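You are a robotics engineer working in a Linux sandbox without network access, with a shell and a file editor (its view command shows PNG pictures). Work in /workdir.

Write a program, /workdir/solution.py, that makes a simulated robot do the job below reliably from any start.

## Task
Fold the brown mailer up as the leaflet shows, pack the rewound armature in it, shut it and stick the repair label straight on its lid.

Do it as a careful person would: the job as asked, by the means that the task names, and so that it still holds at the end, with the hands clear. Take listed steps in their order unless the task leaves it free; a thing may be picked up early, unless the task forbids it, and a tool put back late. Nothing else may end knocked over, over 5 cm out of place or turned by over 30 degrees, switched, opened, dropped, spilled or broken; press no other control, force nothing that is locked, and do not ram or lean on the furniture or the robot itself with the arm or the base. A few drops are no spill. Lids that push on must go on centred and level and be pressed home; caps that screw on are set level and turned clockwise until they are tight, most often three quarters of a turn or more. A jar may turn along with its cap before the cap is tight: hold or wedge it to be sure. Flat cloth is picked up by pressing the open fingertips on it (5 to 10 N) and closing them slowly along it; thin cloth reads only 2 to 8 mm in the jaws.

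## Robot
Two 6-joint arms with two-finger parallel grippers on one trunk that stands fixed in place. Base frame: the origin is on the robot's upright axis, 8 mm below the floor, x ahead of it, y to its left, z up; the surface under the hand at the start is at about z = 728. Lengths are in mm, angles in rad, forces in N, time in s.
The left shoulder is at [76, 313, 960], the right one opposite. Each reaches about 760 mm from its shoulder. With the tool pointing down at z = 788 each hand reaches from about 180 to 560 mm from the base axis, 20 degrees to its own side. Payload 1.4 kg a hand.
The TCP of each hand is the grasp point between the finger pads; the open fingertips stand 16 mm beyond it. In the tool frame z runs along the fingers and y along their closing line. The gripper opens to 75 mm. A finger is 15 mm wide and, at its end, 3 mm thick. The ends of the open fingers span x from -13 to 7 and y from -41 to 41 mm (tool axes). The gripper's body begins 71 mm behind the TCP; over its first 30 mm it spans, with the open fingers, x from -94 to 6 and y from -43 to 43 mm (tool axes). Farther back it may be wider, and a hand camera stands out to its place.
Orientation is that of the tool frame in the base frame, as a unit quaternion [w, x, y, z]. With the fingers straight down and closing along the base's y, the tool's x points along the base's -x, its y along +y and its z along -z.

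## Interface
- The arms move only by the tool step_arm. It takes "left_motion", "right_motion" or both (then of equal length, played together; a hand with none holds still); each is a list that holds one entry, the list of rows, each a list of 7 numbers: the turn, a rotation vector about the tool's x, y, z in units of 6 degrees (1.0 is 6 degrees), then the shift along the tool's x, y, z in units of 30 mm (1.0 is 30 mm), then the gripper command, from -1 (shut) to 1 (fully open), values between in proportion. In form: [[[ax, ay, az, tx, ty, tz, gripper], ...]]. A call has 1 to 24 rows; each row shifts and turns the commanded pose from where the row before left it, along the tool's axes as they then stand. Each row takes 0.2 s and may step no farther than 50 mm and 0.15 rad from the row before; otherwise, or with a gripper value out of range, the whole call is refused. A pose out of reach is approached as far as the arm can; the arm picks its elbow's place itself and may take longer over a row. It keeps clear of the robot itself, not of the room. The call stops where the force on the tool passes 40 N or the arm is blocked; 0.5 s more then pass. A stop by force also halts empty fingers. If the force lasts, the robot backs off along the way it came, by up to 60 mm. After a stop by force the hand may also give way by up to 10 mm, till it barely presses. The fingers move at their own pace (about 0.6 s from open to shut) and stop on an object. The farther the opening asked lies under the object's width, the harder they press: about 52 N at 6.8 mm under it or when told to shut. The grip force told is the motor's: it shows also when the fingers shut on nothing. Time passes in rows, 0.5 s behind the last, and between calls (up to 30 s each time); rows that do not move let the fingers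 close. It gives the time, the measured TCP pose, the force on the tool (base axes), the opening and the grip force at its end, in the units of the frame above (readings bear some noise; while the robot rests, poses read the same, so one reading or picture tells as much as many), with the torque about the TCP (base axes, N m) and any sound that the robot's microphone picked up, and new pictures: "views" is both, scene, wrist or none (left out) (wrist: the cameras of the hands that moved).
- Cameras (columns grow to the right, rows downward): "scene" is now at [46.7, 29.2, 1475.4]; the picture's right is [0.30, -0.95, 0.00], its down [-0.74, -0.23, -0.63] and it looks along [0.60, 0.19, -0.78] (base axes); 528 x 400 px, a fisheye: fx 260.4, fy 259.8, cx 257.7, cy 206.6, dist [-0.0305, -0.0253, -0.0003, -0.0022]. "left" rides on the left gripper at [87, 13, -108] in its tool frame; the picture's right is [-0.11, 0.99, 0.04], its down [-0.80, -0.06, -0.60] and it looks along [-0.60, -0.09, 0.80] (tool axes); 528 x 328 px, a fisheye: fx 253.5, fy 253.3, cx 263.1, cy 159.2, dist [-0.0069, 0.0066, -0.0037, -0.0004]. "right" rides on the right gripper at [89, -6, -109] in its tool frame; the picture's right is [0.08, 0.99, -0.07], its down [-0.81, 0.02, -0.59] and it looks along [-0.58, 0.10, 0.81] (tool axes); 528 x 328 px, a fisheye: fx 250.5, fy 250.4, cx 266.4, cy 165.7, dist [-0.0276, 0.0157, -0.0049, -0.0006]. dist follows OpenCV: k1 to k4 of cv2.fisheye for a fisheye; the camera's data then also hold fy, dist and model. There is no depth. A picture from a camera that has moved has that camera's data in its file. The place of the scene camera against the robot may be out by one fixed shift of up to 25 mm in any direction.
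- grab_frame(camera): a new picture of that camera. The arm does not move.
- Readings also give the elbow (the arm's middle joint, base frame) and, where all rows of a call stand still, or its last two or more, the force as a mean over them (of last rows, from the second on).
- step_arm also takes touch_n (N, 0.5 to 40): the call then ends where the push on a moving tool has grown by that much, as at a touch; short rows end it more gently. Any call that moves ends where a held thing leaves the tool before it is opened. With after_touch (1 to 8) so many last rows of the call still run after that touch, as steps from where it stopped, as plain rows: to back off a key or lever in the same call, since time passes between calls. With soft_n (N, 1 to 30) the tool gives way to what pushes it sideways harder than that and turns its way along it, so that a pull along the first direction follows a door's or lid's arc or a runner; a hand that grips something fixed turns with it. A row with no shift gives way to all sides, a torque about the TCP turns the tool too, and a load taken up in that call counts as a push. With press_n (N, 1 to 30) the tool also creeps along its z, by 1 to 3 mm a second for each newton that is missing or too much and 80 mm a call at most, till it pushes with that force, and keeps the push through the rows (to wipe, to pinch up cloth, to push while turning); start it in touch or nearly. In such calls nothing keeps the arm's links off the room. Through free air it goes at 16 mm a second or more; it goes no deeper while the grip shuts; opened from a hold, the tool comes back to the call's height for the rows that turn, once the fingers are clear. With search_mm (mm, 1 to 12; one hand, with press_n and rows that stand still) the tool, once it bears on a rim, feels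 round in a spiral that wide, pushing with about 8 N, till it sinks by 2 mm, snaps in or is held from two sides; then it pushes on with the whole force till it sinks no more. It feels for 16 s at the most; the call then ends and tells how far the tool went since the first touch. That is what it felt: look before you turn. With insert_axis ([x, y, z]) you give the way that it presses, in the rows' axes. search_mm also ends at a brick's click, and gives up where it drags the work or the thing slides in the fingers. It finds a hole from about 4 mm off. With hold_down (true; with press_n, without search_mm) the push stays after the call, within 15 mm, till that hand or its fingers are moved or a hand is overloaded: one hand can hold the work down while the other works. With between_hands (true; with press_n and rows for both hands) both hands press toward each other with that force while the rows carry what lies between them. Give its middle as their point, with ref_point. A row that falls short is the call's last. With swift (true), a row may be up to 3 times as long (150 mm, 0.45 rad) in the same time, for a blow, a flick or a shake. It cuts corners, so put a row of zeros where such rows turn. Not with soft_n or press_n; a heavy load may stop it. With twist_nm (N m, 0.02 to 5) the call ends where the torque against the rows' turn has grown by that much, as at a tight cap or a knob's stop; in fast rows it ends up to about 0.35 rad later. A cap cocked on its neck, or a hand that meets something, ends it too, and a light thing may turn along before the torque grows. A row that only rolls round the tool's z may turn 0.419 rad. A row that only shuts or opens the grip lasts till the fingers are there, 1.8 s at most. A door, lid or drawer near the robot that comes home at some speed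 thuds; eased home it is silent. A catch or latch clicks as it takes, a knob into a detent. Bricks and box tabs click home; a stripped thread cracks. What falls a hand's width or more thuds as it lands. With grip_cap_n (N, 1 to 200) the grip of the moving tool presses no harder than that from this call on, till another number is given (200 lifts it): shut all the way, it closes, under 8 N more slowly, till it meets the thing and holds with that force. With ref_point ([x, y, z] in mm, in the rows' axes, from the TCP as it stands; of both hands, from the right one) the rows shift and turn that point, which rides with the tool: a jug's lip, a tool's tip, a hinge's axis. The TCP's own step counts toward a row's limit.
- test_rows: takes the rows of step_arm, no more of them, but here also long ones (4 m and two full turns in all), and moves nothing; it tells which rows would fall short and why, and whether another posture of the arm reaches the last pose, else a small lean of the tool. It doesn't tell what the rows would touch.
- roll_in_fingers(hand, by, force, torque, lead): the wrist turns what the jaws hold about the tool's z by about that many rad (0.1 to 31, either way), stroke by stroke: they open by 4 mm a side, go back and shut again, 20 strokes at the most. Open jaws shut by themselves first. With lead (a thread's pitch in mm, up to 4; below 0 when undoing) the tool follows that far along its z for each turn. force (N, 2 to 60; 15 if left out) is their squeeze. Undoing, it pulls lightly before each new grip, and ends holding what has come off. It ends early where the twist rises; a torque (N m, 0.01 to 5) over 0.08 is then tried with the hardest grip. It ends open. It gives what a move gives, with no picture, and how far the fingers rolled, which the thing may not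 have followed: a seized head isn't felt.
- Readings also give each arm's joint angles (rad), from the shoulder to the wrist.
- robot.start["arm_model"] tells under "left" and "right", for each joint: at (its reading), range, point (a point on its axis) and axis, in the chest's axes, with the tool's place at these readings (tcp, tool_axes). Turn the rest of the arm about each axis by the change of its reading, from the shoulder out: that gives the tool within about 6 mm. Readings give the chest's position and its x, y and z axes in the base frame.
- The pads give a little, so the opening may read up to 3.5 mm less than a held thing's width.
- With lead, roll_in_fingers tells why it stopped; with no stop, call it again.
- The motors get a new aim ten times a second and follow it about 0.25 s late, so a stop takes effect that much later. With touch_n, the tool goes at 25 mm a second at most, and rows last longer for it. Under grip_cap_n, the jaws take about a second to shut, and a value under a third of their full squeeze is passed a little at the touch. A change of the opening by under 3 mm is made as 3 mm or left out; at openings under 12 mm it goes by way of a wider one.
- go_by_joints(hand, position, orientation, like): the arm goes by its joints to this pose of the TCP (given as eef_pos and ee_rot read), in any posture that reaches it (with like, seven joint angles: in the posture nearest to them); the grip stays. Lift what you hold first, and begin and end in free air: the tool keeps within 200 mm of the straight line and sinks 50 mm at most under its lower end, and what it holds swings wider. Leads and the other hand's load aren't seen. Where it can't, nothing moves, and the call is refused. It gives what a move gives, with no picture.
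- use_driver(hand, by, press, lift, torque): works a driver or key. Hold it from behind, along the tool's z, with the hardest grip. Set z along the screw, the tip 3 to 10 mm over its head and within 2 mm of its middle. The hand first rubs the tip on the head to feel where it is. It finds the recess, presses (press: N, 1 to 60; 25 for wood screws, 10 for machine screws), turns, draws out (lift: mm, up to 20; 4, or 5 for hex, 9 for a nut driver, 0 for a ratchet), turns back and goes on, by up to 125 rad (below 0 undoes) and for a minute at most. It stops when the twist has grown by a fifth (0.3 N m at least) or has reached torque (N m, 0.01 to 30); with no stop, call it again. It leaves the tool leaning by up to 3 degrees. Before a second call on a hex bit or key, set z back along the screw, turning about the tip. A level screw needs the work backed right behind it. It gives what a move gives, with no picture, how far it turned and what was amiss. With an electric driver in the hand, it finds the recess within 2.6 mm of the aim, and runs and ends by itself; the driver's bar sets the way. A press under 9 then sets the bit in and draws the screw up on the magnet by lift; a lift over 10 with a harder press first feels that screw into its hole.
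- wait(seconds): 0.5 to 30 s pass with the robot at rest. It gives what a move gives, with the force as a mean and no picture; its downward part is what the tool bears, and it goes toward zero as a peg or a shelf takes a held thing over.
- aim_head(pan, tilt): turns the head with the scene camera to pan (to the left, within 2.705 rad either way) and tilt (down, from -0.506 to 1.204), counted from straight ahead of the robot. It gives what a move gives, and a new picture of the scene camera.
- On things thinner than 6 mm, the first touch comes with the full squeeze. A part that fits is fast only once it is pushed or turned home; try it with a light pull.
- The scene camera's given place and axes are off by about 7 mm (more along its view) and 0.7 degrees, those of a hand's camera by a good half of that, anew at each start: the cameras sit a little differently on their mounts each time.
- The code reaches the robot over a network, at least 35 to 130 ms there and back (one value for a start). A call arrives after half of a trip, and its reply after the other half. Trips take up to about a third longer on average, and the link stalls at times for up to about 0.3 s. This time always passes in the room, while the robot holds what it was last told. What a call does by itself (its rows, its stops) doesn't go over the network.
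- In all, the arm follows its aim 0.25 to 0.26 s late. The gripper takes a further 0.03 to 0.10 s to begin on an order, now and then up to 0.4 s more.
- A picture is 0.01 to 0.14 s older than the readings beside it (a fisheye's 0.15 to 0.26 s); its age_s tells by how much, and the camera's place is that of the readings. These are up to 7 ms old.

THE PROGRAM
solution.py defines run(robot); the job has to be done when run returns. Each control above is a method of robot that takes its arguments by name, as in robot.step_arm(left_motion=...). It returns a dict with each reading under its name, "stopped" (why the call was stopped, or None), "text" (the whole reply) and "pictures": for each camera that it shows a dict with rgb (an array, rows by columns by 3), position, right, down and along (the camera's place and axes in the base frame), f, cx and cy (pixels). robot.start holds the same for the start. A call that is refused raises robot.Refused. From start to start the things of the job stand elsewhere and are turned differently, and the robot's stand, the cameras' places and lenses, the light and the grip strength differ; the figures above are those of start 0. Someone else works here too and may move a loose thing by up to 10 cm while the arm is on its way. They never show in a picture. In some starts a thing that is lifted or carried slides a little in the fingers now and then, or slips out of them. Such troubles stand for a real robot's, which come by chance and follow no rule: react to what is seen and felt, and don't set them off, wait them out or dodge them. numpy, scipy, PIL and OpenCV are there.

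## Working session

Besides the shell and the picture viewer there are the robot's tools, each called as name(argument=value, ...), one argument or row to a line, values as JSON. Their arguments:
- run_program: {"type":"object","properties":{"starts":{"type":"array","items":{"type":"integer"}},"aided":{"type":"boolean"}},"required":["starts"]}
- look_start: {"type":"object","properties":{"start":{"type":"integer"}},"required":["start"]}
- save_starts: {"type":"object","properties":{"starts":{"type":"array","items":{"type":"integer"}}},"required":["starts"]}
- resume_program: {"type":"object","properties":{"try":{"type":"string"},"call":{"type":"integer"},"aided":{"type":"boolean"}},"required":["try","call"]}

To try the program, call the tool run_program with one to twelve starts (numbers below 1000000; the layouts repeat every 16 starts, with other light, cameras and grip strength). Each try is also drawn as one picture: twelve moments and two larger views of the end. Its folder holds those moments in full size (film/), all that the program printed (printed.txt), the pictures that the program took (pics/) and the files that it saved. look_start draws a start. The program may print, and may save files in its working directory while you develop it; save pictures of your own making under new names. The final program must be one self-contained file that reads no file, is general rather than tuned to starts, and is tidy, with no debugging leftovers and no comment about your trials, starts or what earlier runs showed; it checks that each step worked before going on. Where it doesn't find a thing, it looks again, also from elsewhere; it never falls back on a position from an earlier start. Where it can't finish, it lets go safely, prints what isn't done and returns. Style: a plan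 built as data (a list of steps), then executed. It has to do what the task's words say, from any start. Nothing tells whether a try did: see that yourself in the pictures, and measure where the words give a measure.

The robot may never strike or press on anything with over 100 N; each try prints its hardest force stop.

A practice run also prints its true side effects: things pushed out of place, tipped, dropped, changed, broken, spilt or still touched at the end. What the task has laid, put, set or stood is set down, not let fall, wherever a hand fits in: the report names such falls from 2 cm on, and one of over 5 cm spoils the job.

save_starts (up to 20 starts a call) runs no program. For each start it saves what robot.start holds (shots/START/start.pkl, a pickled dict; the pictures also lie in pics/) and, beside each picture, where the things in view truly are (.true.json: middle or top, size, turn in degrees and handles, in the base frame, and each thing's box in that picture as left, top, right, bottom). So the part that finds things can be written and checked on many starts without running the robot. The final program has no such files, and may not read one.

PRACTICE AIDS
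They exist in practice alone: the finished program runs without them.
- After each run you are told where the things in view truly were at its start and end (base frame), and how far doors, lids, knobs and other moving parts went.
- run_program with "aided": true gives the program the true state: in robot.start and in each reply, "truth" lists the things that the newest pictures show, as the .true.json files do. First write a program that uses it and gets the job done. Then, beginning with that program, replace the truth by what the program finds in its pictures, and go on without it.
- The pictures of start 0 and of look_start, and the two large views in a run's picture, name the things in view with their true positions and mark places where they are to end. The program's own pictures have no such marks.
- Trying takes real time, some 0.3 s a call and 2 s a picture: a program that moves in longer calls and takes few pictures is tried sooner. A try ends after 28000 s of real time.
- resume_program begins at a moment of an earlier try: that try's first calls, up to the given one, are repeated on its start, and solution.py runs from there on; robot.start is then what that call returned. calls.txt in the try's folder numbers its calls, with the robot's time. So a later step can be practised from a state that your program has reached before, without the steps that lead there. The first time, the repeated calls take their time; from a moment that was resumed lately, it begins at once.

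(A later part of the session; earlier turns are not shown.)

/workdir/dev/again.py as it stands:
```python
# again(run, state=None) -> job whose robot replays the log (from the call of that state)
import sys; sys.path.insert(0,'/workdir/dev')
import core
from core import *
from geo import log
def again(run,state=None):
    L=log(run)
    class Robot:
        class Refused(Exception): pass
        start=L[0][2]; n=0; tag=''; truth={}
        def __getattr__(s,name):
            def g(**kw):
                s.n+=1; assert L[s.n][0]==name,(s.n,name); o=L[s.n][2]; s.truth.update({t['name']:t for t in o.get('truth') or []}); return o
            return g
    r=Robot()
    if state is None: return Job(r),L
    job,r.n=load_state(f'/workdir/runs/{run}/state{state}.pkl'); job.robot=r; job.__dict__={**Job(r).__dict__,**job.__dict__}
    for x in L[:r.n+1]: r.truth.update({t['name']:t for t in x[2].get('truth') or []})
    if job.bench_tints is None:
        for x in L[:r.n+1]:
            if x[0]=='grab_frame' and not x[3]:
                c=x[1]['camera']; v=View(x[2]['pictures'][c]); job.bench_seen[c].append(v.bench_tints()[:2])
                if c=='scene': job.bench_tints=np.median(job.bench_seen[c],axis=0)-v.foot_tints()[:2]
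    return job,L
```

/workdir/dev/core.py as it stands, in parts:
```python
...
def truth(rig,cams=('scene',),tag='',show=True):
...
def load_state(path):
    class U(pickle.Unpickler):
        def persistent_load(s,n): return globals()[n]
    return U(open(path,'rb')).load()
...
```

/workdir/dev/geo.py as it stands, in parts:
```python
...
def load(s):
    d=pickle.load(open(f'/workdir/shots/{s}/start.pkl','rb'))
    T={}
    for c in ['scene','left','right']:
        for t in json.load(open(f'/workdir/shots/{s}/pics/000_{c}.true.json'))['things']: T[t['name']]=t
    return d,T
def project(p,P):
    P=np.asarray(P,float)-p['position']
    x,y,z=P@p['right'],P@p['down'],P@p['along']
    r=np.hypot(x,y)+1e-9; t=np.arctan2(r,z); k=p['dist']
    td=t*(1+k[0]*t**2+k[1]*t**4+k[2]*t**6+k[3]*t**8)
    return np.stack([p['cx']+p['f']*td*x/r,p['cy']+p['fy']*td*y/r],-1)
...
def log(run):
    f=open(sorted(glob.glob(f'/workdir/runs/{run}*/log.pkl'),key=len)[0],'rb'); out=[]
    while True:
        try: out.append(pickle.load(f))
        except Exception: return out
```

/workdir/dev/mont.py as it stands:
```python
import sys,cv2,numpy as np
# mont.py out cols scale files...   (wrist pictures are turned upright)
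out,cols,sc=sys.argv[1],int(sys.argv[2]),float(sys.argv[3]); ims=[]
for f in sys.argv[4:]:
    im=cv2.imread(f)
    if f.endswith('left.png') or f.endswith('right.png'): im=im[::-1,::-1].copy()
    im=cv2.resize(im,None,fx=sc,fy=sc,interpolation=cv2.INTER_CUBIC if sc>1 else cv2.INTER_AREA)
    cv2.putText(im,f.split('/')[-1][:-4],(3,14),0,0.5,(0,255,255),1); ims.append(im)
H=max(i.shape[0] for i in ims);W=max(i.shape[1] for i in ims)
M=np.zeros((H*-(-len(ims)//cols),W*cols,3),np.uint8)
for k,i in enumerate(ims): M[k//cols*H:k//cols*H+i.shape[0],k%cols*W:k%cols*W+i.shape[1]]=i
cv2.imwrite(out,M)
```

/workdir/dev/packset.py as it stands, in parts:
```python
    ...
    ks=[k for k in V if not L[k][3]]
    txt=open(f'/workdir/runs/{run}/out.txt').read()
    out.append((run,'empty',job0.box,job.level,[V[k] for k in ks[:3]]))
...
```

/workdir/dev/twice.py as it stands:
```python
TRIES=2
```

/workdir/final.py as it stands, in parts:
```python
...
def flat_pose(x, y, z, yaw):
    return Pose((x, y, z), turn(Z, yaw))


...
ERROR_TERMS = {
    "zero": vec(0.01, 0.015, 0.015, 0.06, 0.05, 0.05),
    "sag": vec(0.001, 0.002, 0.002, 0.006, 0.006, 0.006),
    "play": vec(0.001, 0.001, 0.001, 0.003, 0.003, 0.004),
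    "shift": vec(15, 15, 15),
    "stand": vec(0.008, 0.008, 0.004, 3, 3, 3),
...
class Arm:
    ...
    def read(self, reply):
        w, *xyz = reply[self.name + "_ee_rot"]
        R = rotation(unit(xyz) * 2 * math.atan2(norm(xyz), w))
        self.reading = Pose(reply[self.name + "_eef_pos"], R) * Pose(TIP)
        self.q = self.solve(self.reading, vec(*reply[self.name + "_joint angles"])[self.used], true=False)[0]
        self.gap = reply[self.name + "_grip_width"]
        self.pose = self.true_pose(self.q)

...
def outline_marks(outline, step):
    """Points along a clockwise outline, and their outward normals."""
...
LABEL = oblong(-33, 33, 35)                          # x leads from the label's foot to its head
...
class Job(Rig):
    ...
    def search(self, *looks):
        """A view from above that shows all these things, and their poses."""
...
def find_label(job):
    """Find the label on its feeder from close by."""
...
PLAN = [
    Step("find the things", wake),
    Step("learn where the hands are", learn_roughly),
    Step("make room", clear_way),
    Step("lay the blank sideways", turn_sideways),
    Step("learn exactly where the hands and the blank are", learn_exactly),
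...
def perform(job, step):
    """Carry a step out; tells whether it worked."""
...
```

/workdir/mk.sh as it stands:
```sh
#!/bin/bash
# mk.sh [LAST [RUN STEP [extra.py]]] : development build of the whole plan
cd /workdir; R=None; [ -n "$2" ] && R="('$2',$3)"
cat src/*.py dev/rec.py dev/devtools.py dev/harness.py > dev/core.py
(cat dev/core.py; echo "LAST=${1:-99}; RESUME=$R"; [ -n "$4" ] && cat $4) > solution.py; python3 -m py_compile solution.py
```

run_program(
  starts=[61,42,43,44],
)

```text
start 61: the program ran to its end; ended at 1024 s after 579 calls; force stops 1, the hardest at 40 N; side effects: none; picture: runs/115_start61/film.png
truly, at the start (base frame, mm): brown mailer middle [517.0, 95.0, 718.0], turned 148.0 degrees; rewound armature middle [639.0, 310.0, 734.0], turned -92.0 degrees; brown mailer inside top [515.0, 91.0, 719.0], turned 148.0 degrees; repair label middle [467.0, -336.0, 792.0], turned -75.0 degrees; label feeder middle [515.0, -323.0, 754.0], turned -75.0 degrees; brown mailer right inner wall middle [354.0, 198.0, 718.0], turned to -0.0 degrees (shut 90.0, open 0.0); brown mailer right front ear middle [460.0, 219.0, 718.0], turned to -0.0 degrees (shut 90.0, open 0.0); brown mailer tuck flap middle [399.0, -92.0, 718.0], turned to -0.0 degrees (shut 90.0, open 0.0); brown mailer right wall top middle [381.0, 181.0, 718.0], turned to -0.0 degrees (shut 90.0, open 0.0)
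truly, at the end (base frame, mm): brown mailer middle [388.0, 49.0, 718.0], turned -72.0 degrees; repair label middle [394.0, 27.0, 776.0], turned -67.0 degrees; brown mailer left wall top middle [359.0, 139.0, 777.0], turned to 93.6 degrees (shut 90.0, open 0.0); brown mailer left outer wall middle [358.0, 142.0, 747.0], turned to 89.6 degrees (shut 90.0, open 0.0); brown mailer left inner wall middle [360.0, 136.0, 748.0], turned to 85.7 degrees (shut 90.0, open 0.0); brown mailer left lid wing middle [363.0, 131.0, 753.0], turned to 92.2 degrees (shut 90.0, open 0.0); label feeder middle [515.0, -323.0, 754.0], turned -75.0 degrees; brown mailer lid middle [388.0, 49.0, 775.0], turned to 91.5 degrees (shut 90.0, open 0.0); brown mailer back wall middle [432.0, 63.0, 747.0], turned to 91.3 degrees (shut 90.0, open 0.0); brown mailer front wall middle [343.0, 34.0, 747.0], turned to 89.1 degrees (shut 90.0, open 0.0); brown mailer right wall top middle [417.0, -42.0, 776.0], turned to 94.0 degrees (shut 90.0, open 0.0); brown mailer right outer wall middle [418.0, -45.0, 747.0], turned to 89.6 degrees (shut 90.0, open 0.0); brown mailer right inner wall middle [416.0, -38.0, 748.0], turned to 85.3 degrees (shut 90.0, open 0.0)
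truly, parts that move: brown mailer right inner wall turns from 90 (shut) to 0 (open) degrees: -0 at the start, -0 to 111.5 on the way, 85.3 at the end; brown mailer right front ear turns from 90 (shut) to 0 (open) degrees: -0 at the start, -22.4 to 164.1 on the way, 89.4 at the end; brown mailer tuck flap turns from 90 (shut) to 0 (open) degrees: -0 at the start, -1.4 to 131.2 on the way, 88.1 at the end; brown mailer right wall top turns from 90 (shut) to 0 (open) degrees: -0 at the start, -0 to 95.5 on the way, 94 at the end; brown mailer right outer wall turns from 90 (shut) to 0 (open) degrees: -0 at the start, -1.8 to 90.4 on the way, 89.6 at the end; brown mailer right back ear turns from 90 (shut) to 0 (open) degrees: 0 at the start, -17.8 to 152.5 on the way, 89.4 at the end; brown mailer back wall turns from 90 (shut) to 0 (open) degrees: -0 at the start, -0.2 to 144.1 on the way, 91.3 at the end; brown mailer front wall turns from 90 (shut) to 0 (open) degrees: 0 at the start, 0 to 146.2 on the way, 89.1 at the end
lay the blank sideways: an arm was stopped on its way
The armature is packed, and the mailer is shut and labelled.

start 42: the program ran to its end; ended at 956 s after 532 calls; force stops 0; side effects: none; picture: runs/115_start42/film.png
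truly, at the start (base frame, mm): brown mailer middle [393.0, 54.0, 731.0], turned 175.0 degrees; rewound armature middle [394.0, 345.0, 748.0], turned 145.0 degrees; brown mailer inside top [393.0, 50.0, 733.0], turned 175.0 degrees; repair label middle [414.0, -255.0, 805.0], turned -122.0 degrees; brown mailer front wall middle [400.0, 129.0, 731.0], turned to 0.0 degrees (shut 90.0, open 0.0); brown mailer right front ear middle [286.0, 139.0, 731.0], turned to -0.0 degrees (shut 90.0, open 0.0); brown mailer left front ear middle [515.0, 118.0, 731.0], turned to -0.0 degrees (shut 90.0, open 0.0); brown mailer right outer wall middle [266.0, 66.0, 731.0], turned to -0.0 degrees (shut 90.0, open 0.0); brown mailer right wall top middle [233.0, 69.0, 731.0], turned to -0.0 degrees (shut 90.0, open 0.0); label feeder middle [457.0, -281.0, 767.0], turned -122.0 degrees; brown mailer right inner wall middle [201.0, 72.0, 731.0], turned to -0.0 degrees (shut 90.0, open 0.0); brown mailer left outer wall middle [521.0, 42.0, 731.0], turned to -0.0 degrees (shut 90.0, open 0.0); leaflet middle [689.0, 189.0, 862.0], turned -69.0 degrees; brown mailer back wall middle [386.0, -22.0, 731.0], turned to -0.0 degrees (shut 90.0, open 0.0); brown mailer left wall top middle [554.0, 39.0, 731.0], turned to -0.0 degrees (shut 90.0, open 0.0); brown mailer right back ear middle [272.0, -9.0, 731.0], turned to 0.0 degrees (shut 90.0, open 0.0)
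truly, at the end (base frame, mm): repair label middle [405.0, 86.0, 790.0], turned -58.0 degrees; brown mailer left wall top middle [342.0, 186.0, 790.0], turned to 93.9 degrees (shut 90.0, open 0.0); label feeder middle [457.0, -282.0, 767.0], turned -121.0 degrees; brown mailer left back ear middle [364.0, 199.0, 759.0], turned to 89.4 degrees (shut 90.0, open 0.0); brown mailer left outer wall middle [341.0, 189.0, 761.0], turned to 89.6 degrees (shut 90.0, open 0.0); brown mailer left lid wing middle [349.0, 179.0, 767.0], turned to 91.7 degrees (shut 90.0, open 0.0); brown mailer left inner wall middle [344.0, 183.0, 761.0], turned to 85.3 degrees (shut 90.0, open 0.0); brown mailer lid middle [393.0, 105.0, 788.0], turned to 91.5 degrees (shut 90.0, open 0.0); brown mailer back wall middle [431.0, 129.0, 761.0], turned to 91.3 degrees (shut 90.0, open 0.0); brown mailer front wall middle [353.0, 80.0, 760.0], turned to 89.1 degrees (shut 90.0, open 0.0); brown mailer right wall top middle [442.0, 24.0, 791.0], turned to 81.8 degrees (shut 90.0, open 0.0); brown mailer right inner wall middle [440.0, 27.0, 762.0], turned to 97.4 degrees (shut 90.0, open 0.0); brown mailer right outer wall middle [444.0, 21.0, 761.0], turned to 89.6 degrees (shut 90.0, open 0.0); leaflet middle [689.0, 189.0, 862.0], turned -69.0 degrees
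truly, parts that move: brown mailer front wall turns from 90 (shut) to 0 (open) degrees: 0 at the start, -0.1 to 143.6 on the way, 89.1 at the end; brown mailer right front ear turns from 90 (shut) to 0 (open) degrees: -0 at the start, -15 to 163.4 on the way, 89.4 at the end; brown mailer left front ear turns from 90 (shut) to 0 (open) degrees: -0 at the start, -15 to 172 on the way, 90 at the end; brown mailer right outer wall turns from 90 (shut) to 0 (open) degrees: -0 at the start, -0 to 90.5 on the way, 89.6 at the end; brown mailer right wall top turns from 90 (shut) to 0 (open) degrees: -0 at the start, -0 to 97 on the way, 81.8 at the end; brown mailer right inner wall turns from 90 (shut) to 0 (open) degrees: -0 at the start, -0 to 108.5 on the way, 97.4 at the end; brown mailer left outer wall turns from 90 (shut) to 0 (open) degrees: -0 at the start, -0 to 90.4 on the way, 89.6 at the end; brown mailer back wall turns from 90 (shut) to 0 (open) degrees: -0 at the start, -0 to 146.8 on the way, 91.3 at the end
The armature is packed, and the mailer is shut and labelled.

start 43: the program ran to its end; ended at 870 s after 499 calls; force stops 0; side effects: none; picture: runs/115_start43/film.png
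truly, at the start (base frame, mm): brown mailer middle [415.0, 197.0, 724.0], turned -62.0 degrees; rewound armature middle [351.0, 507.0, 740.0], turned -169.0 degrees; brown mailer inside top [418.0, 199.0, 725.0], turned -62.0 degrees; repair label middle [581.0, -209.0, 798.0], turned -53.0 degrees; brown mailer left wall top middle [339.0, 339.0, 724.0], turned to -0.0 degrees (shut 90.0, open 0.0); brown mailer left outer wall middle [355.0, 310.0, 724.0], turned to -0.0 degrees (shut 90.0, open 0.0); brown mailer left inner wall middle [324.0, 368.0, 724.0], turned to -0.0 degrees (shut 90.0, open 0.0); brown mailer left back ear middle [427.0, 334.0, 724.0], turned to 0.0 degrees (shut 90.0, open 0.0); brown mailer left front ear middle [295.0, 264.0, 724.0], turned to -0.0 degrees (shut 90.0, open 0.0); brown mailer left lid wing middle [497.0, 363.0, 724.0], turned to 0.0 degrees (shut 90.0, open 0.0); brown mailer back wall middle [482.0, 233.0, 724.0], turned to -0.0 degrees (shut 90.0, open 0.0); brown mailer front wall middle [348.0, 162.0, 724.0], turned to 0.0 degrees (shut 90.0, open 0.0); brown mailer lid middle [548.0, 268.0, 724.0], turned to -0.0 degrees (shut 90.0, open 0.0); brown mailer tuck flap middle [610.0, 301.0, 724.0], turned to -0.0 degrees (shut 90.0, open 0.0); brown mailer right back ear middle [534.0, 131.0, 724.0], turned to 0.0 degrees (shut 90.0, open 0.0); brown mailer right front ear middle [403.0, 61.0, 724.0], turned to -0.0 degrees (shut 90.0, open 0.0)
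truly, at the end (base frame, mm): repair label middle [402.0, 83.0, 783.0], turned -62.0 degrees; brown mailer left wall top middle [348.0, 188.0, 783.0], turned to 93.9 degrees (shut 90.0, open 0.0); brown mailer left outer wall middle [346.0, 191.0, 754.0], turned to 89.6 degrees (shut 90.0, open 0.0); brown mailer left lid wing middle [353.0, 181.0, 760.0], turned to 92.2 degrees (shut 90.0, open 0.0); brown mailer left inner wall middle [349.0, 185.0, 754.0], turned to 85.4 degrees (shut 90.0, open 0.0); brown mailer lid middle [392.0, 104.0, 781.0], turned to 91.5 degrees (shut 90.0, open 0.0); brown mailer back wall middle [432.0, 125.0, 754.0], turned to 91.3 degrees (shut 90.0, open 0.0); brown mailer front wall middle [350.0, 82.0, 753.0], turned to 89.1 degrees (shut 90.0, open 0.0); brown mailer right wall top middle [436.0, 20.0, 783.0], turned to 86.9 degrees (shut 90.0, open 0.0); brown mailer right inner wall middle [434.0, 23.0, 755.0], turned to 92.4 degrees (shut 90.0, open 0.0); brown mailer right outer wall middle [437.0, 17.0, 754.0], turned to 89.5 degrees (shut 90.0, open 0.0); label feeder middle [620.0, -181.0, 760.0], turned -51.0 degrees
truly, parts that move: brown mailer left wall top turns from 90 (shut) to 0 (open) degrees: -0 at the start, -0.9 to 98.6 on the way, 93.9 at the end; brown mailer left outer wall turns from 90 (shut) to 0 (open) degrees: -0 at the start, -1.7 to 90.4 on the way, 89.6 at the end; brown mailer left inner wall turns from 90 (shut) to 0 (open) degrees: -0 at the start, -0.3 to 104.5 on the way, 85.4 at the end; brown mailer left back ear turns from 90 (shut) to 0 (open) degrees: 0 at the start, -21.6 to 141.9 on the way, 89.4 at the end; brown mailer left front ear turns from 90 (shut) to 0 (open) degrees: -0 at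 the start, -19.7 to 171.6 on the way, 89.4 at the end; brown mailer left lid wing turns from 90 (shut) to 0 (open) degrees: 0 at the start, -0.4 to 172 on the way, 92.2 at the end; brown mailer back wall turns from 90 (shut) to 0 (open) degrees: -0 at the start, -0 to 145.6 on the way, 91.3 at the end; brown mailer front wall turns from 90 (shut) to 0 (open) degrees: 0 at the start, 0 to 145.2 on the way, 89.1 at the end
The armature is packed, and the mailer is shut and labelled.

start 44: the program ran to its end; ended at 936 s after 534 calls; force stops 0; side effects: none; picture: runs/115_start44/film.png
truly, at the start (base frame, mm): brown mailer middle [457.0, 77.0, 725.0], turned 133.0 degrees; rewound armature middle [487.0, 368.0, 742.0], turned -130.0 degrees; brown mailer inside top [454.0, 75.0, 727.0], turned 133.0 degrees; repair label middle [509.0, -291.0, 799.0], turned -107.0 degrees; brown mailer tuck flap middle [294.0, -73.0, 725.0], turned to -0.0 degrees (shut 90.0, open 0.0); brown mailer lid middle [346.0, -25.0, 725.0], turned to -0.0 degrees (shut 90.0, open 0.0); brown mailer left lid wing middle [420.0, -104.0, 725.0], turned to 0.0 degrees (shut 90.0, open 0.0); brown mailer back wall middle [401.0, 26.0, 725.0], turned to -0.0 degrees (shut 90.0, open 0.0); brown mailer left back ear middle [480.0, -57.0, 725.0], turned to 0.0 degrees (shut 90.0, open 0.0); brown mailer right lid wing middle [273.0, 55.0, 725.0], turned to 0.0 degrees (shut 90.0, open 0.0); brown mailer right back ear middle [324.0, 111.0, 725.0], turned to 0.0 degrees (shut 90.0, open 0.0); brown mailer left outer wall middle [544.0, -17.0, 725.0], turned to -0.0 degrees (shut 90.0, open 0.0); brown mailer left wall top middle [566.0, -41.0, 725.0], turned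 to -0.0 degrees (shut 90.0, open 0.0); brown mailer left inner wall middle [588.0, -64.0, 725.0], turned to -0.0 degrees (shut 90.0, open 0.0); label feeder middle [556.0, -306.0, 761.0], turned -107.0 degrees; brown mailer right outer wall middle [370.0, 172.0, 725.0], turned to -0.0 degrees (shut 90.0, open 0.0)
truly, at the end (base frame, mm): brown mailer middle [407.0, 88.0, 725.0], turned -86.0 degrees; repair label middle [408.0, 63.0, 784.0], turned -86.0 degrees; brown mailer left wall top middle [401.0, 183.0, 784.0], turned to 93.0 degrees (shut 90.0, open 0.0); brown mailer left outer wall middle [400.0, 186.0, 755.0], turned to 89.5 degrees (shut 90.0, open 0.0); brown mailer left lid wing middle [403.0, 174.0, 761.0], turned to 92.6 degrees (shut 90.0, open 0.0); brown mailer left inner wall middle [401.0, 179.0, 755.0], turned to 86.3 degrees (shut 90.0, open 0.0); label feeder middle [556.0, -306.0, 761.0], turned -107.0 degrees; brown mailer lid middle [407.0, 88.0, 782.0], turned to 91.5 degrees (shut 90.0, open 0.0); brown mailer front wall middle [360.0, 85.0, 755.0], turned to 89.1 degrees (shut 90.0, open 0.0); brown mailer back wall middle [452.0, 91.0, 755.0], turned to 91.3 degrees (shut 90.0, open 0.0); brown mailer right wall top middle [413.0, -7.0, 785.0], turned to 87.5 degrees (shut 90.0, open 0.0); brown mailer right outer wall middle [413.0, -11.0, 755.0], turned to 89.5 degrees (shut 90.0, open 0.0); brown mailer right inner wall middle [412.0, -3.0, 756.0], turned to 91.7 degrees (shut 90.0, open 0.0); leaflet middle [743.0, 125.0, 857.0], turned -76.0 degrees
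truly, parts that move: brown mailer tuck flap turns from 90 (shut) to 0 (open) degrees: -0 at the start, -1.9 to 130.2 on the way, 88.1 at the end; brown mailer lid turns from 90 (shut) to 0 (open) degrees: -0 at the start, -2.5 to 91.5 on the way, 91.5 at the end; brown mailer left lid wing turns from 90 (shut) to 0 (open) degrees: 0 at the start, 0 to 172 on the way, 92.6 at the end; brown mailer back wall turns from 90 (shut) to 0 (open) degrees: -0 at the start, -0 to 143.9 on the way, 91.3 at the end; brown mailer left back ear turns from 90 (shut) to 0 (open) degrees: 0 at the start, -17.3 to 142.5 on the way, 89.4 at the end; brown mailer right lid wing turns from 90 (shut) to 0 (open) degrees: 0 at the start, -1.5 to 172 on the way, 92 at the end; brown mailer right back ear turns from 90 (shut) to 0 (open) degrees: 0 at the start, -17.3 to 146.3 on the way, 89.4 at the end; brown mailer left outer wall turns from 90 (shut) to 0 (open) degrees: -0 at the start, -0 to 90.4 on the way, 89.5 at the end
take the label: the label was missed
The armature is packed, and the mailer is shut and labelled.
```

```bash
cd /workdir && ./mk.sh 99 "" "" dev/twice.py; ls runs/115_start61/pics/*.png | tail -14 | tr '\n' ' '; grep -n "go_by" runs/115_start61/calls.txt; python3 dev/mont.py tmp/a.png 4 0.65 $(ls runs/115_start61/pics/*left.png | tail -8)
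```

```text
runs/115_start61/pics/548_scene.png runs/115_start61/pics/549_left.png runs/115_start61/pics/550_right.png runs/115_start61/pics/553_right.png runs/115_start61/pics/573_right.png runs/115_start61/pics/576_scene.png runs/115_start61/pics/578_left.png runs/115_start61/pics/580_left.png runs/115_start61/pics/587_left.png runs/115_start61/pics/589_left.png runs/115_start61/pics/592_left.png runs/115_start61/pics/594_left.png runs/115_start61/pics/618_left.png runs/115_start61/pics/620_left.png 1:1 1.3 s go_by_joints
2:2 2.1 s go_by_joints
54:54 91.9 s go_by_joints
55:55 92.8 s go_by_joints
92:92 162.1 s go_by_joints
93:93 162.9 s go_by_joints
289:289 558.0 s go_by_joints
290:290 558.9 s go_by_joints
351:351 655.8 s go_by_joints
352:352 656.6 s go_by_joints
```

View /workdir/tmp/a.png

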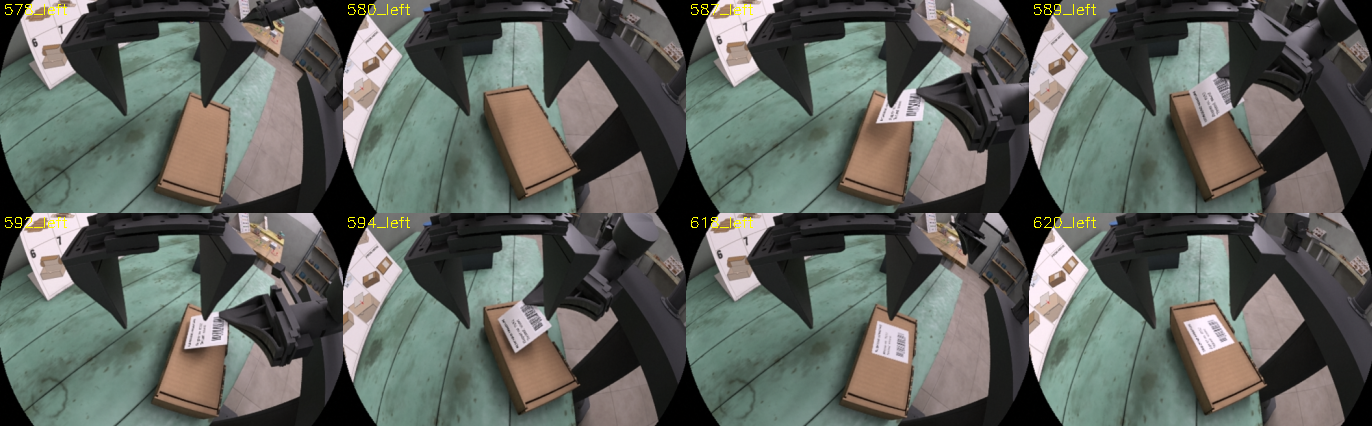

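run_program(
  starts=[61,44],
  aided=true,
)

```text
start 61: the program ran to its end; ended at 209 s after 116 calls; force stops 0; side effects: post box hangs over the edge; picture: runs/116_start61/film.png
truly, at the start (base frame, mm): brown mailer middle [517.0, 95.0, 718.0], turned 148.0 degrees; rewound armature middle [639.0, 310.0, 734.0], turned -92.0 degrees; brown mailer inside top [515.0, 91.0, 719.0], turned 148.0 degrees; repair label middle [467.0, -336.0, 792.0], turned -75.0 degrees; label feeder middle [515.0, -323.0, 754.0], turned -75.0 degrees; brown mailer right inner wall middle [354.0, 198.0, 718.0], turned to -0.0 degrees (shut 90.0, open 0.0); brown mailer right front ear middle [460.0, 219.0, 718.0], turned to -0.0 degrees (shut 90.0, open 0.0); brown mailer tuck flap middle [399.0, -92.0, 718.0], turned to -0.0 degrees (shut 90.0, open 0.0); brown mailer right wall top middle [381.0, 181.0, 718.0], turned to -0.0 degrees (shut 90.0, open 0.0)
truly, at the end (base frame, mm): brown mailer middle [304.0, -35.0, 718.0], turned 14.0 degrees; rewound armature middle [639.0, 310.0, 734.0], turned -92.0 degrees; brown mailer inside top [303.0, -31.0, 719.0], turned 14.0 degrees; repair label middle [467.0, -336.0, 792.0], turned -75.0 degrees; brown mailer tuck flap middle [250.0, 180.0, 718.0], turned to -0.0 degrees (shut 90.0, open 0.0); label feeder middle [515.0, -323.0, 754.0], turned -75.0 degrees; brown mailer right lid wing middle [372.0, 137.0, 718.0], turned to -0.0 degrees (shut 90.0, open 0.0); brown mailer lid middle [267.0, 111.0, 718.0], turned to 0.0 degrees (shut 90.0, open 0.0); brown mailer front wall middle [322.0, -108.0, 718.0], turned to 0.6 degrees (shut 90.0, open 0.0); brown mailer left front ear middle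 [210.0, -135.0, 718.0], turned to -1.0 degrees (shut 90.0, open 0.0); brown mailer right back ear middle [397.0, 66.0, 718.0], turned to 0.0 degrees (shut 90.0, open 0.0); brown mailer right front ear middle [433.0, -79.0, 718.0], turned to 1.0 degrees (shut 90.0, open 0.0); brown mailer back wall middle [285.0, 39.0, 718.0], turned to -0.0 degrees (shut 90.0, open 0.0); brown mailer left lid wing middle [162.0, 85.0, 718.0], turned to 0.2 degrees (shut 90.0, open 0.0); brown mailer left outer wall middle [179.0, -66.0, 717.0], turned to -1.0 degrees (shut 90.0, open 0.0); brown mailer left wall top middle [148.0, -74.0, 717.0], turned to 0.2 degrees (shut 90.0, open 0.0)
truly, parts that move: brown mailer right inner wall turns from 90 (shut) to 0 (open) degrees: -0 at the start, -0 to -0 on the way, 0 at the end; brown mailer right front ear turns from 90 (shut) to 0 (open) degrees: -0 at the start, -0 to 1 on the way, 1 at the end; brown mailer tuck flap turns from 90 (shut) to 0 (open) degrees: -0 at the start, -0 to 0.1 on the way, -0 at the end; brown mailer right wall top turns from 90 (shut) to 0 (open) degrees: -0 at the start, -0 to 0.1 on the way, 0.1 at the end; brown mailer right outer wall turns from 90 (shut) to 0 (open) degrees: -0 at the start, -0.1 to 0.1 on the way, -0 at the end; brown mailer right back ear turns from 90 (shut) to 0 (open) degrees: 0 at the start, -0.1 to 0.4 on the way, 0 at the end; brown mailer back wall turns from 90 (shut) to 0 (open) degrees: -0 at the start, -0.1 to 0.5 on the way, -0 at the end; brown mailer front wall turns from 90 (shut) to 0 (open) degrees: 0 at the start, 0 to 0.8 on the way, 0.6 at the end

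start 44: the program ran to its end; ended at 959 s after 664 calls; force stops 0; side effects: none; picture: runs/116_start44/film.png
truly, at the start (base frame, mm): brown mailer middle [457.0, 77.0, 725.0], turned 133.0 degrees; rewound armature middle [487.0, 368.0, 742.0], turned -130.0 degrees; brown mailer inside top [454.0, 75.0, 727.0], turned 133.0 degrees; repair label middle [509.0, -291.0, 799.0], turned -107.0 degrees; brown mailer tuck flap middle [294.0, -73.0, 725.0], turned to -0.0 degrees (shut 90.0, open 0.0); brown mailer lid middle [346.0, -25.0, 725.0], turned to -0.0 degrees (shut 90.0, open 0.0); brown mailer left lid wing middle [420.0, -104.0, 725.0], turned to 0.0 degrees (shut 90.0, open 0.0); brown mailer back wall middle [401.0, 26.0, 725.0], turned to -0.0 degrees (shut 90.0, open 0.0); brown mailer left back ear middle [480.0, -57.0, 725.0], turned to 0.0 degrees (shut 90.0, open 0.0); brown mailer right lid wing middle [273.0, 55.0, 725.0], turned to 0.0 degrees (shut 90.0, open 0.0); brown mailer right back ear middle [324.0, 111.0, 725.0], turned to 0.0 degrees (shut 90.0, open 0.0); brown mailer left outer wall middle [544.0, -17.0, 725.0], turned to -0.0 degrees (shut 90.0, open 0.0); brown mailer left wall top middle [566.0, -41.0, 725.0], turned to -0.0 degrees (shut 90.0, open 0.0); brown mailer left inner wall middle [588.0, -64.0, 725.0], turned to -0.0 degrees (shut 90.0, open 0.0); label feeder middle [556.0, -306.0, 761.0], turned -107.0 degrees; brown mailer right outer wall middle [370.0, 172.0, 725.0], turned to -0.0 degrees (shut 90.0, open 0.0)
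truly, at the end (base frame, mm): brown mailer middle [411.0, 87.0, 725.0], turned -86.0 degrees; repair label middle [414.0, 61.0, 785.0], turned -85.0 degrees; brown mailer left wall top middle [404.0, 182.0, 784.0], turned to 94.5 degrees (shut 90.0, open 0.0); brown mailer left outer wall middle [403.0, 186.0, 755.0], turned to 89.6 degrees (shut 90.0, open 0.0); brown mailer left lid wing middle [406.0, 173.0, 761.0], turned to 92.4 degrees (shut 90.0, open 0.0); brown mailer left inner wall middle [404.0, 179.0, 755.0], turned to 84.8 degrees (shut 90.0, open 0.0); label feeder middle [556.0, -307.0, 761.0], turned -107.0 degrees; brown mailer lid middle [411.0, 87.0, 782.0], turned to 91.5 degrees (shut 90.0, open 0.0); brown mailer front wall middle [364.0, 84.0, 755.0], turned to 89.1 degrees (shut 90.0, open 0.0); brown mailer back wall middle [457.0, 91.0, 755.0], turned to 91.3 degrees (shut 90.0, open 0.0); brown mailer right wall top middle [419.0, -7.0, 784.0], turned to 94.0 degrees (shut 90.0, open 0.0); brown mailer right outer wall middle [419.0, -11.0, 755.0], turned to 89.6 degrees (shut 90.0, open 0.0); brown mailer right inner wall middle [418.0, -4.0, 755.0], turned to 85.3 degrees (shut 90.0, open 0.0)
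truly, parts that move: brown mailer tuck flap turns from 90 (shut) to 0 (open) degrees: -0 at the start, -2 to 128.8 on the way, 88.1 at the end; brown mailer lid turns from 90 (shut) to 0 (open) degrees: -0 at the start, -1.5 to 91.5 on the way, 91.5 at the end; brown mailer left lid wing turns from 90 (shut) to 0 (open) degrees: 0 at the start, -0.6 to 172 on the way, 92.4 at the end; brown mailer back wall turns from 90 (shut) to 0 (open) degrees: -0 at the start, -0 to 146.6 on the way, 91.3 at the end; brown mailer left back ear turns from 90 (shut) to 0 (open) degrees: 0 at the start, -24.5 to 144.7 on the way, 89.4 at the end; brown mailer right lid wing turns from 90 (shut) to 0 (open) degrees: 0 at the start, -1.4 to 171.9 on the way, 90.5 at the end; brown mailer right back ear turns from 90 (shut) to 0 (open) degrees: 0 at the start, -24.5 to 151 on the way, 89.4 at the end; brown mailer left outer wall turns from 90 (shut) to 0 (open) degrees: -0 at the start, -0 to 90.4 on the way, 89.6 at the end
```

```bash
cd /workdir && ./sum.sh 116 | cut -c1-330; for s in 61 44; do tail -n 5 runs/116_start$s/out.txt | cut -c1-800; done; sed -n 4p runs/116_start61/out.txt | cut -c1-1500
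```

```text
== 116_start44 last 664:19 slides 7 FB 85/87 86/72 ears 102/85/99/89 draws 2 95/94 wings 92/91/42 lid 92/88 ARM [1.4 7.7 21.5 LAB [-0.9 -6.8 0.5] 0.4   NEAR roll_side:r6 STOP (left hand): the held thing left t518, 'latch_side')] 
    label [503.1 -294.1 802.2] -17.6 0.79 1.00 | lab.err [-8.6 -1.6 -5.9] 0.1 tilt 0 | pinch [27, 26, 29, 12, -101, 29, 31, 28, 19, 6] | 50 [398. 87. 721.8] -85.7 | peel [1.2 -25. 44.2] 0.0 | behind 0.8 | feeder [556.0, -306.0, 761.0] [508.0, -291.0, 800.0] 0 | take the label: the label was missed
== 116_start61 last 116:3 slides 0 FB - - ears - draws 0 - wings - lid -  STOP (left hand): the arm was blocked (68, 'slide_blank')]  STOP (left hand): the arm was blocked (68, 'slide_blank')]  STOP (left hand): the arm was blocked (68, 'slide_blank')] 
    .3 -0.3 -3.6] [-7.1 12.3 -8.8] | push [18.8 -0.8 -3.9] [-2.5 11.6 -6.2] | 373 7 70 | push [2.7 -5.2 -5.7] [-1.1 1.1 -2.7] | push [2.2 -3.7 -3.3] [-1.4 0.7 -2.5] | push [0.2 -2.2 -2.5] [-0.8 0.3 -2.4] | 379 -31 42 | push [2.2 -2.1 -3.9] [-1. 4.6 -4.7] | push [3.5 -2.3 -4.7] [0.2 4.3 -3.6] | 373 -31 33 | push [0.9 -1.9 -5. ] [
    318 -33 13 | push [23.2 -5. -0.3] [-2. 0.5 -2. ] | push [25.6 -5.5 -0.8] [-2. 1. -2.3] | STOPPED row 1 (left hand): the arm was blocked (hand on something outside); the co [(1179, 'turn_sideways'), (1168, 'slide_blank')] | lay the blank sideways: an arm was stopped on its way
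    316 -28 14 | push [23. -4.3 -1.5] [-1.9 0.1 -2. ] | STOPPED row 1 (left hand): the arm was blocked (hand on something outside); the co [(1179, 'turn_sideways'), (1168, 'slide_blank')] | lay the blank sideways: an arm was stopped on its way
528 98 148 | push [-1.6 -1.2 -3.5] [-2.5 -0.4 -1.6] | push [-0.6 -1. -3.4] [-3.7 0.4 -2.3] | push [0.4 -0.7 -3.2] [-2.8 1.1 -3.4] | 396 43 141 | push [3. -3. -4.5] [-6. 8.9 -7.6] | push [4.6 -3.5 -4.9] [0.1 2.2 0.7] | push [5.1 -3.3 -4.4] [2. 1.6 1. ] | 401 33 118 | push [13.7 0.3 -3.1] [-7. 10.3 -5.1] | push [16.3 -0.3 -3.6] [-7.1 12.3 -8.8] | push [18.8 -0.8 -3.9] [-2.5 11.6 -6.2] | 373 7 70 | push [2.7 -5.2 -5.7] [-1.1 1.1 -2.7] | push [2.2 -3.7 -3.3] [-1.4 0.7 -2.5] | push [0.2 -2.2 -2.5] [-0.8 0.3 -2.4] | 379 -31 42 | push [2.2 -2.1 -3.9] [-1. 4.6 -4.7] | push [3.5 -2.3 -4.7] [0.2 4.3 -3.6] | 373 -31 33 | push [0.9 -1.9 -5. ] [-1.3 4.5 -4.8] | push [-0.4 -1. -5.1] [0.1 4.2 -3.8] | push [-1.7 -0.5 -5.4] [0.8 4.4 -3.7] | 370 -27 27 | push [22.6 -2.8 -0.5] [-3.5 0.9 -1.9] | push [25.6 -3
318 -33 13 | push [23.2 -5. -0.3] [-2. 0.5 -2. ] | push [25.6 -5.5 -0.8] [-2. 1. -2.3] | STOPPED row 1 (left hand): the arm was blocked (hand on something outside); the co [(1179, 'turn_sideways'), (1168, 'slide_blank')] | lay the blank sideways: an arm was stopped on its way
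316 -28 14 | push [23. -4.3 -1.5] [-1.9 0.1 -2. ] | STOPPED row 1 (left hand): the arm was blocked (hand on something outside); the co [(1179, 'turn_sideways'), (1168, 'slide_blank')] | lay the blank sideways: an arm was stopped on its way
#116 3:x (304, -35, 14) err -5,-2,-1 | 
cpu 19.7 | 
label [503.1 -294.1 802.2] -17.6 0.79 1.00 | lab.err [-8.6 -1.6 -5.9] 0.1 tilt 0 | pinch [27, 26, 29, 12, -101, 29, 31, 28, 19, 6] | 50 [398. 87. 721.8] -85.7 | peel [1.2 -25. 44.2] 0.0 | behind 0.8 | feeder [556.0, -306.0, 761.0] [508.0, -291.0, 800.0] 0 | take the label: the label was missed
label [499.4 -293.7 799.8] -17.5 0.80 1.00 | lab.err [-6. -1.1 -2.4] 0.0 tilt 0 | pinch [27, 26, 29, 12, -101, 29, 31, 28, 19, 6] | 50 [398. 87. 721.8] -85.7 | peel [1.6 -24.8 44.8] 0.1 | behind 0.1 | feeder [556.0, -307.0, 761.0] [532.0, -301.0, 878.0] 54 | UNR find_label:1988r(2, 15, '34') UNR swing:931r(2, 15, '34') #601 17:take_label (412, 88, -85) err -0,3,-0 | 
 look err -1,2,-0 tuck=88(113) | in hand [3.7 0.6 -4.2] [-1.9 22.4 -5.3] 0.8 | lab.err [2. -3.1 -4.8] 0.8 tilt 42 | in hand [0.6 2. 3. ] [1.1 0.9 -0.5] 0.7 | lab.err [0.7 -5.1 -6.4] 1.7 tilt 41 | in hand [0.2 -0.4 -1.3] [-0.5 0.2 0. ] 0.8 | lab.err [0.8 -5.2 -5.5] 2.1 tilt 41 | LAB [0.1 -6.9 5.5] 0.4 tilt 1 z [59.5 73.5] lid 91.4 | LAB [1.2 -6. 5.5] 0.4 tilt 3 z [58.5 73.5] lid 91.5 | #645 18:lay_label (411, 87, -85) | 
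stuck [1.9 0.1 7.9] 1.1 0.8 | LAB [-0.9 -6.8 0.5] 0.4 tilt 3 z [58.5 63.5] lid 91.5 | #664 19:press_label (411, 87, -85) | 
cpu 111.3 | 
528 98 148 | push [-1.6 -1.2 -3.5] [-2.5 -0.4 -1.6] | push [-0.6 -1. -3.4] [-3.7 0.4 -2.3] | push [0.4 -0.7 -3.2] [-2.8 1.1 -3.4] | 396 43 141 | push [3. -3. -4.5] [-6. 8.9 -7.6] | push [4.6 -3.5 -4.9] [0.1 2.2 0.7] | push [5.1 -3.3 -4.4] [2. 1.6 1. ] | 401 33 118 | push [13.7 0.3 -3.1] [-7. 10.3 -5.1] | push [16.3 -0.3 -3.6] [-7.1 12.3 -8.8] | push [18.8 -0.8 -3.9] [-2.5 11.6 -6.2] | 373 7 70 | push [2.7 -5.2 -5.7] [-1.1 1.1 -2.7] | push [2.2 -3.7 -3.3] [-1.4 0.7 -2.5] | push [0.2 -2.2 -2.5] [-0.8 0.3 -2.4] | 379 -31 42 | push [2.2 -2.1 -3.9] [-1. 4.6 -4.7] | push [3.5 -2.3 -4.7] [0.2 4.3 -3.6] | 373 -31 33 | push [0.9 -1.9 -5. ] [-1.3 4.5 -4.8] | push [-0.4 -1. -5.1] [0.1 4.2 -3.8] | push [-1.7 -0.5 -5.4] [0.8 4.4 -3.7] | 370 -27 27 | push [22.6 -2.8 -0.5] [-3.5 0.9 -1.9] | push [25.6 -3.4 -1.5] [-4.3 2.6 -3.1] | STOPPED row 1 (left hand): the arm was blocked (hand on something outside); the co [(1179, 'turn_sideways'), (1168, 'slide_blank')] | lay the blank sideways: an arm was stopped on its way
```

```bash
cd /workdir && cat > tmp/a.py <<'E'
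import sys,os,collections; sys.path.insert(0,'/workdir/dev')
from again import *
from geo import load
C=collections.defaultdict(collections.Counter)
for s in sorted(map(int,os.listdir('shots'))):
    d,T=load(s)
    for k in ('repair label','label feeder','rewound armature','brown mailer'):
        if k in T: C[k][tuple(T[k]['size'])]+=1
for k,v in C.items(): print(k,dict(v))
job,L=again('116_start44',17); print(job.robot.truth['repair label'],job.level,job.dev.p)
print([l for l in open('runs/116_start44/out.txt') if 'calib' in l])
for a in job.arms: print(a.name,{k:np.round(v/ERROR_TERMS[k],1) for k,v in a.errors.items()})
_f=core.fit_label; T=[]
def fl(vs,g,d):
    r=_f(vs,g,d)
    for v in vs:
        im=cv2.resize(v.rgb,None,fx=3,fy=3,interpolation=cv2.INTER_CUBIC); t=job.robot.truth['repair label']; tp=job.dev*flat_pose(*t['centre'],t['yaw']+90)
        for p,c in ((r[0],(255,0,0)),(tp,(0,0,255))): cv2.polylines(im,[np.int32(3*v.project(p(outline_marks(LABEL,3)[0]))+1)],1,c)
        c=np.int32(3*v.project(r[0].p)); T.append(cv2.getRectSubPix(im,(400,400),(int(c[0]),int(c[1]))))
    return r
core.fit_label=fl
find_label(job)
job,L=again('116_start44',19); perform(job,PLAN[19])
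cv2.imwrite('tmp/a.png',np.hstack(T)[...,::-1])
E
python3 tmp/a.py
```

```text
repair label {(70.0, 66.0, 0.0): 72}
label feeder {(120.0, 118.0, 75.0): 44}
rewound armature {(155.0, 36.0, 36.0): 72}
brown mailer {(196.0, 93.0, 3.0): 72}
{'name': 'repair label', 'centre': [509.0, -291.0, 799.0], 'size': [70.0, 66.0, 0.0], 'yaw': -107.0, 'tilt': 0, 'foot_top_z': [799.0, 800.0]} 721.8263982418866 [-12.3   2.1  -2.7]
['calib 8 0.7 | #25 1:learn_roughly frame [13.8 1.8 3.5] (457, 77, 133) | \n', 'calib 24 1.0 | #153 4:learn_exactly frame [12.5 0.9 2.7] (369, -21, -13) | \n']
left {'zero': array([ 0.1,  0.6,  1. ,  0.7, -0.2,  0.6]), 'sag': array([-0. ,  0. ,  0.4,  0.5,  0.1, -0. ]), 'play': array([ 0. ,  0. ,  0.1,  0. ,  0.9, -0.6]), 'shift': array([ 0.2,  0.2, -0.1]), 'stand': array([-0.1, -1.9, -0. ,  0. ,  0. , -0. ]), 'camera': array([ 0.8, -1. , -0.1, -0.7, -0. ,  1.3])}
right {'zero': array([0.1, 0.9, 0.6, 0.4, 0.1, 0.7]), 'sag': array([ 0. , -0.1,  0.5,  0.6,  0.5,  0. ]), 'play': array([0. , 0.1, 0. , 0. , 0.5, 0.1]), 'shift': array([-0.2, -0.2, -0.2]), 'stand': array([ 0. , -2.2,  0.1, -0. , -0. , -0. ]), 'camera': array([ 0.1, -0.4,  0. ,  1.7,  0.2, -0.3])}
label [503.1 -294.1 802.2] -17.6 0.79 1.00 | lab.err [-8.6 -1.6 -5.9] 0.1 tilt 0 | stuck [1.9 0.1 7.9] 1.1 0.8 | LAB [-0.9 -6.8 0.5] 0.4 tilt 3 z [58.5 63.5] lid 91.5 | 
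```

View /workdir/tmp/a.png

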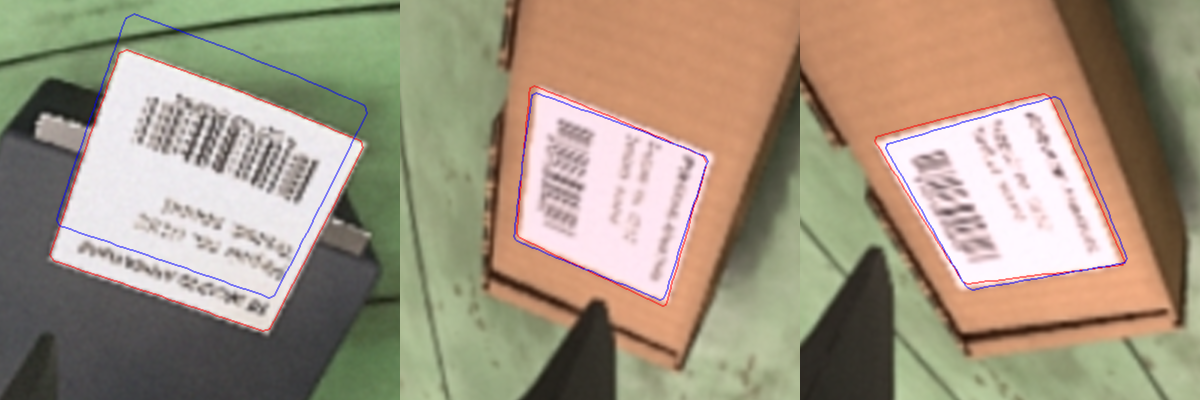

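```bash
cd /workdir && cat > tmp/a.py <<'E'
import sys,os,glob; sys.path.insert(0,'/workdir/dev')
from again import *
for r in sorted(glob.glob('runs/1[01][1-8]*/state18.pkl')):
    run=r.split('/')[1]
    if run<'107' or not os.path.exists(r.replace('18.','1.')): continue
    L=log(run); n=load_state(r.replace('18.','17.'))[1]
    i=next(i for i in range(n+1,len(L)) if L[i][0]=='grab_frame'); p=L[i][2]['pictures']['right']
    t=open(f'runs/{run}/out.txt').read()
    print(run,'age %.2f'%p['age_s'],'after %.2f'%(L[i][2].get('time_s',0)-L[i-1][2]['time_s']),re.search(r'lab.err (\[.*?\])',t).group(1),re.findall(r'stuck (\[.*?\])',t),re.findall(r'LAB (\[.*?\] \S+ tilt \d+)',t)[-1:])
E
python3 tmp/a.py
```

```text
107_start11 age 0.24 after -729.70 [1.7 0.4 -2.5] ['[2.2 -0.9 3. ]'] ['[0.4 -4.3 -0.5] 0.1 tilt 3']
107_start15 age 0.21 after -898.30 [1.3 3.7 -1.8] ['[-1.1 -1.7 1.8]'] ['[0.6 -4.1 -0.5] 0.3 tilt 3']
107_start8 age 0.24 after -777.80 [1.6 2.3 -1.1] ['[1. 1.9 2.1]'] ['[-0.6 -2.2 -0.5] 0.3 tilt 3']
107_start9 age 0.18 after -793.40 [-0.1 -0.3 -1.4] ['[0.7 -3. 3.1]'] ['[-1.3 -5.5 -0.5] 1.1 tilt 3']
108_start12 age 0.21 after -813.30 [-1.4 2.4 -3.9] ['[1.4 -5.2 -2.4]'] ['[1.2 -3. -0.5] -0.3 tilt 3']
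108_start14 age 0.19 after -757.60 [2.7 1.1 -0.1] ['[1.2 0.5 1.6]'] ['[0.4 -1.7 -0.5] -0.3 tilt 3']
108_start32 age 0.25 after -897.70 [5. -0.8 -0.2] ['[1.7 -0.9 2.5]'] ['[1.1 -3.2 -0.5] -0.7 tilt 3']
108_start33 age 0.19 after -847.30 [-0.8 1.5 -0.4] ['[-1.3 -0.7 1.9]'] ['[-3.2 -4.6 -1.5] -0.5 tilt 3']
111_start35 age 0.21 after -779.30 [-2.9 -0.1 -0.3] ['[-0.2 0.7 1.5]'] ['[1.6 -3.5 -0.5] -0.0 tilt 3']
111_start36 age 0.19 after -986.50 [3.3 0.8 -0.6] ['[0.3 0.4 -0.7]'] ['[-1. -0.6 -0.5] -1.1 tilt 3']
111_start37 age 0.23 after -770.60 [8.7 -0.4 -0.8] ['[-1.9 -1.1 0.3]'] ['[-4.1 -3.8 -0.5] 0.9 tilt 3']
111_start38 age 0.24 after -801.40 [3.1 -1.4 -0. ] [] []
111_start39 age 0.18 after -712.50 [0.3 2.3 -1.1] ['[1.4 1.1 2.2]'] ['[1.1 -2.4 -0.5] 0.1 tilt 3']
114_start35 age 0.19 after -798.60 [3.7 0.8 -0. ] ['[1.4 -1.3 0.6]'] ['[2.9 -1.1 -0.5] -0.4 tilt 3']
114_start36 age 0.18 after -801.20 [3.2 2. -1.8] ['[0.6 -0. -0.8]'] ['[0.5 -1.9 -0.5] -1.6 tilt 3']
114_start38 age 0.24 after -792.90 [3.6 -0.8 2.8] ['[0.4 4.5 4.7]'] ['[-3. -2.4 -0.5] 1.1 tilt 3']
114_start40 age 0.18 after -774.10 [1.2 2.5 -1.1] ['[-0.4 2.7 3. ]'] ['[-2.6 -1.3 -0.5] 1.4 tilt 3']
114_start41 age 0.20 after -789.60 [2.5 -0.8 -0.5] ['[-0.7 0.7 3.1]'] ['[-2.2 -3. -0.5] -0.2 tilt 3']
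114_start45 age 0.17 after -803.00 [1.5 2.6 -0.1] ['[0.9 -0.9 2.5]'] ['[-0. -0.9 -1.5] -0.1 tilt 3']
116_start44 age 0.17 after -814.10 [-8.6 -1.6 -5.9] ['[1.9 0.1 7.9]'] ['[-0.9 -6.8 0.5] 0.4 tilt 3']
```

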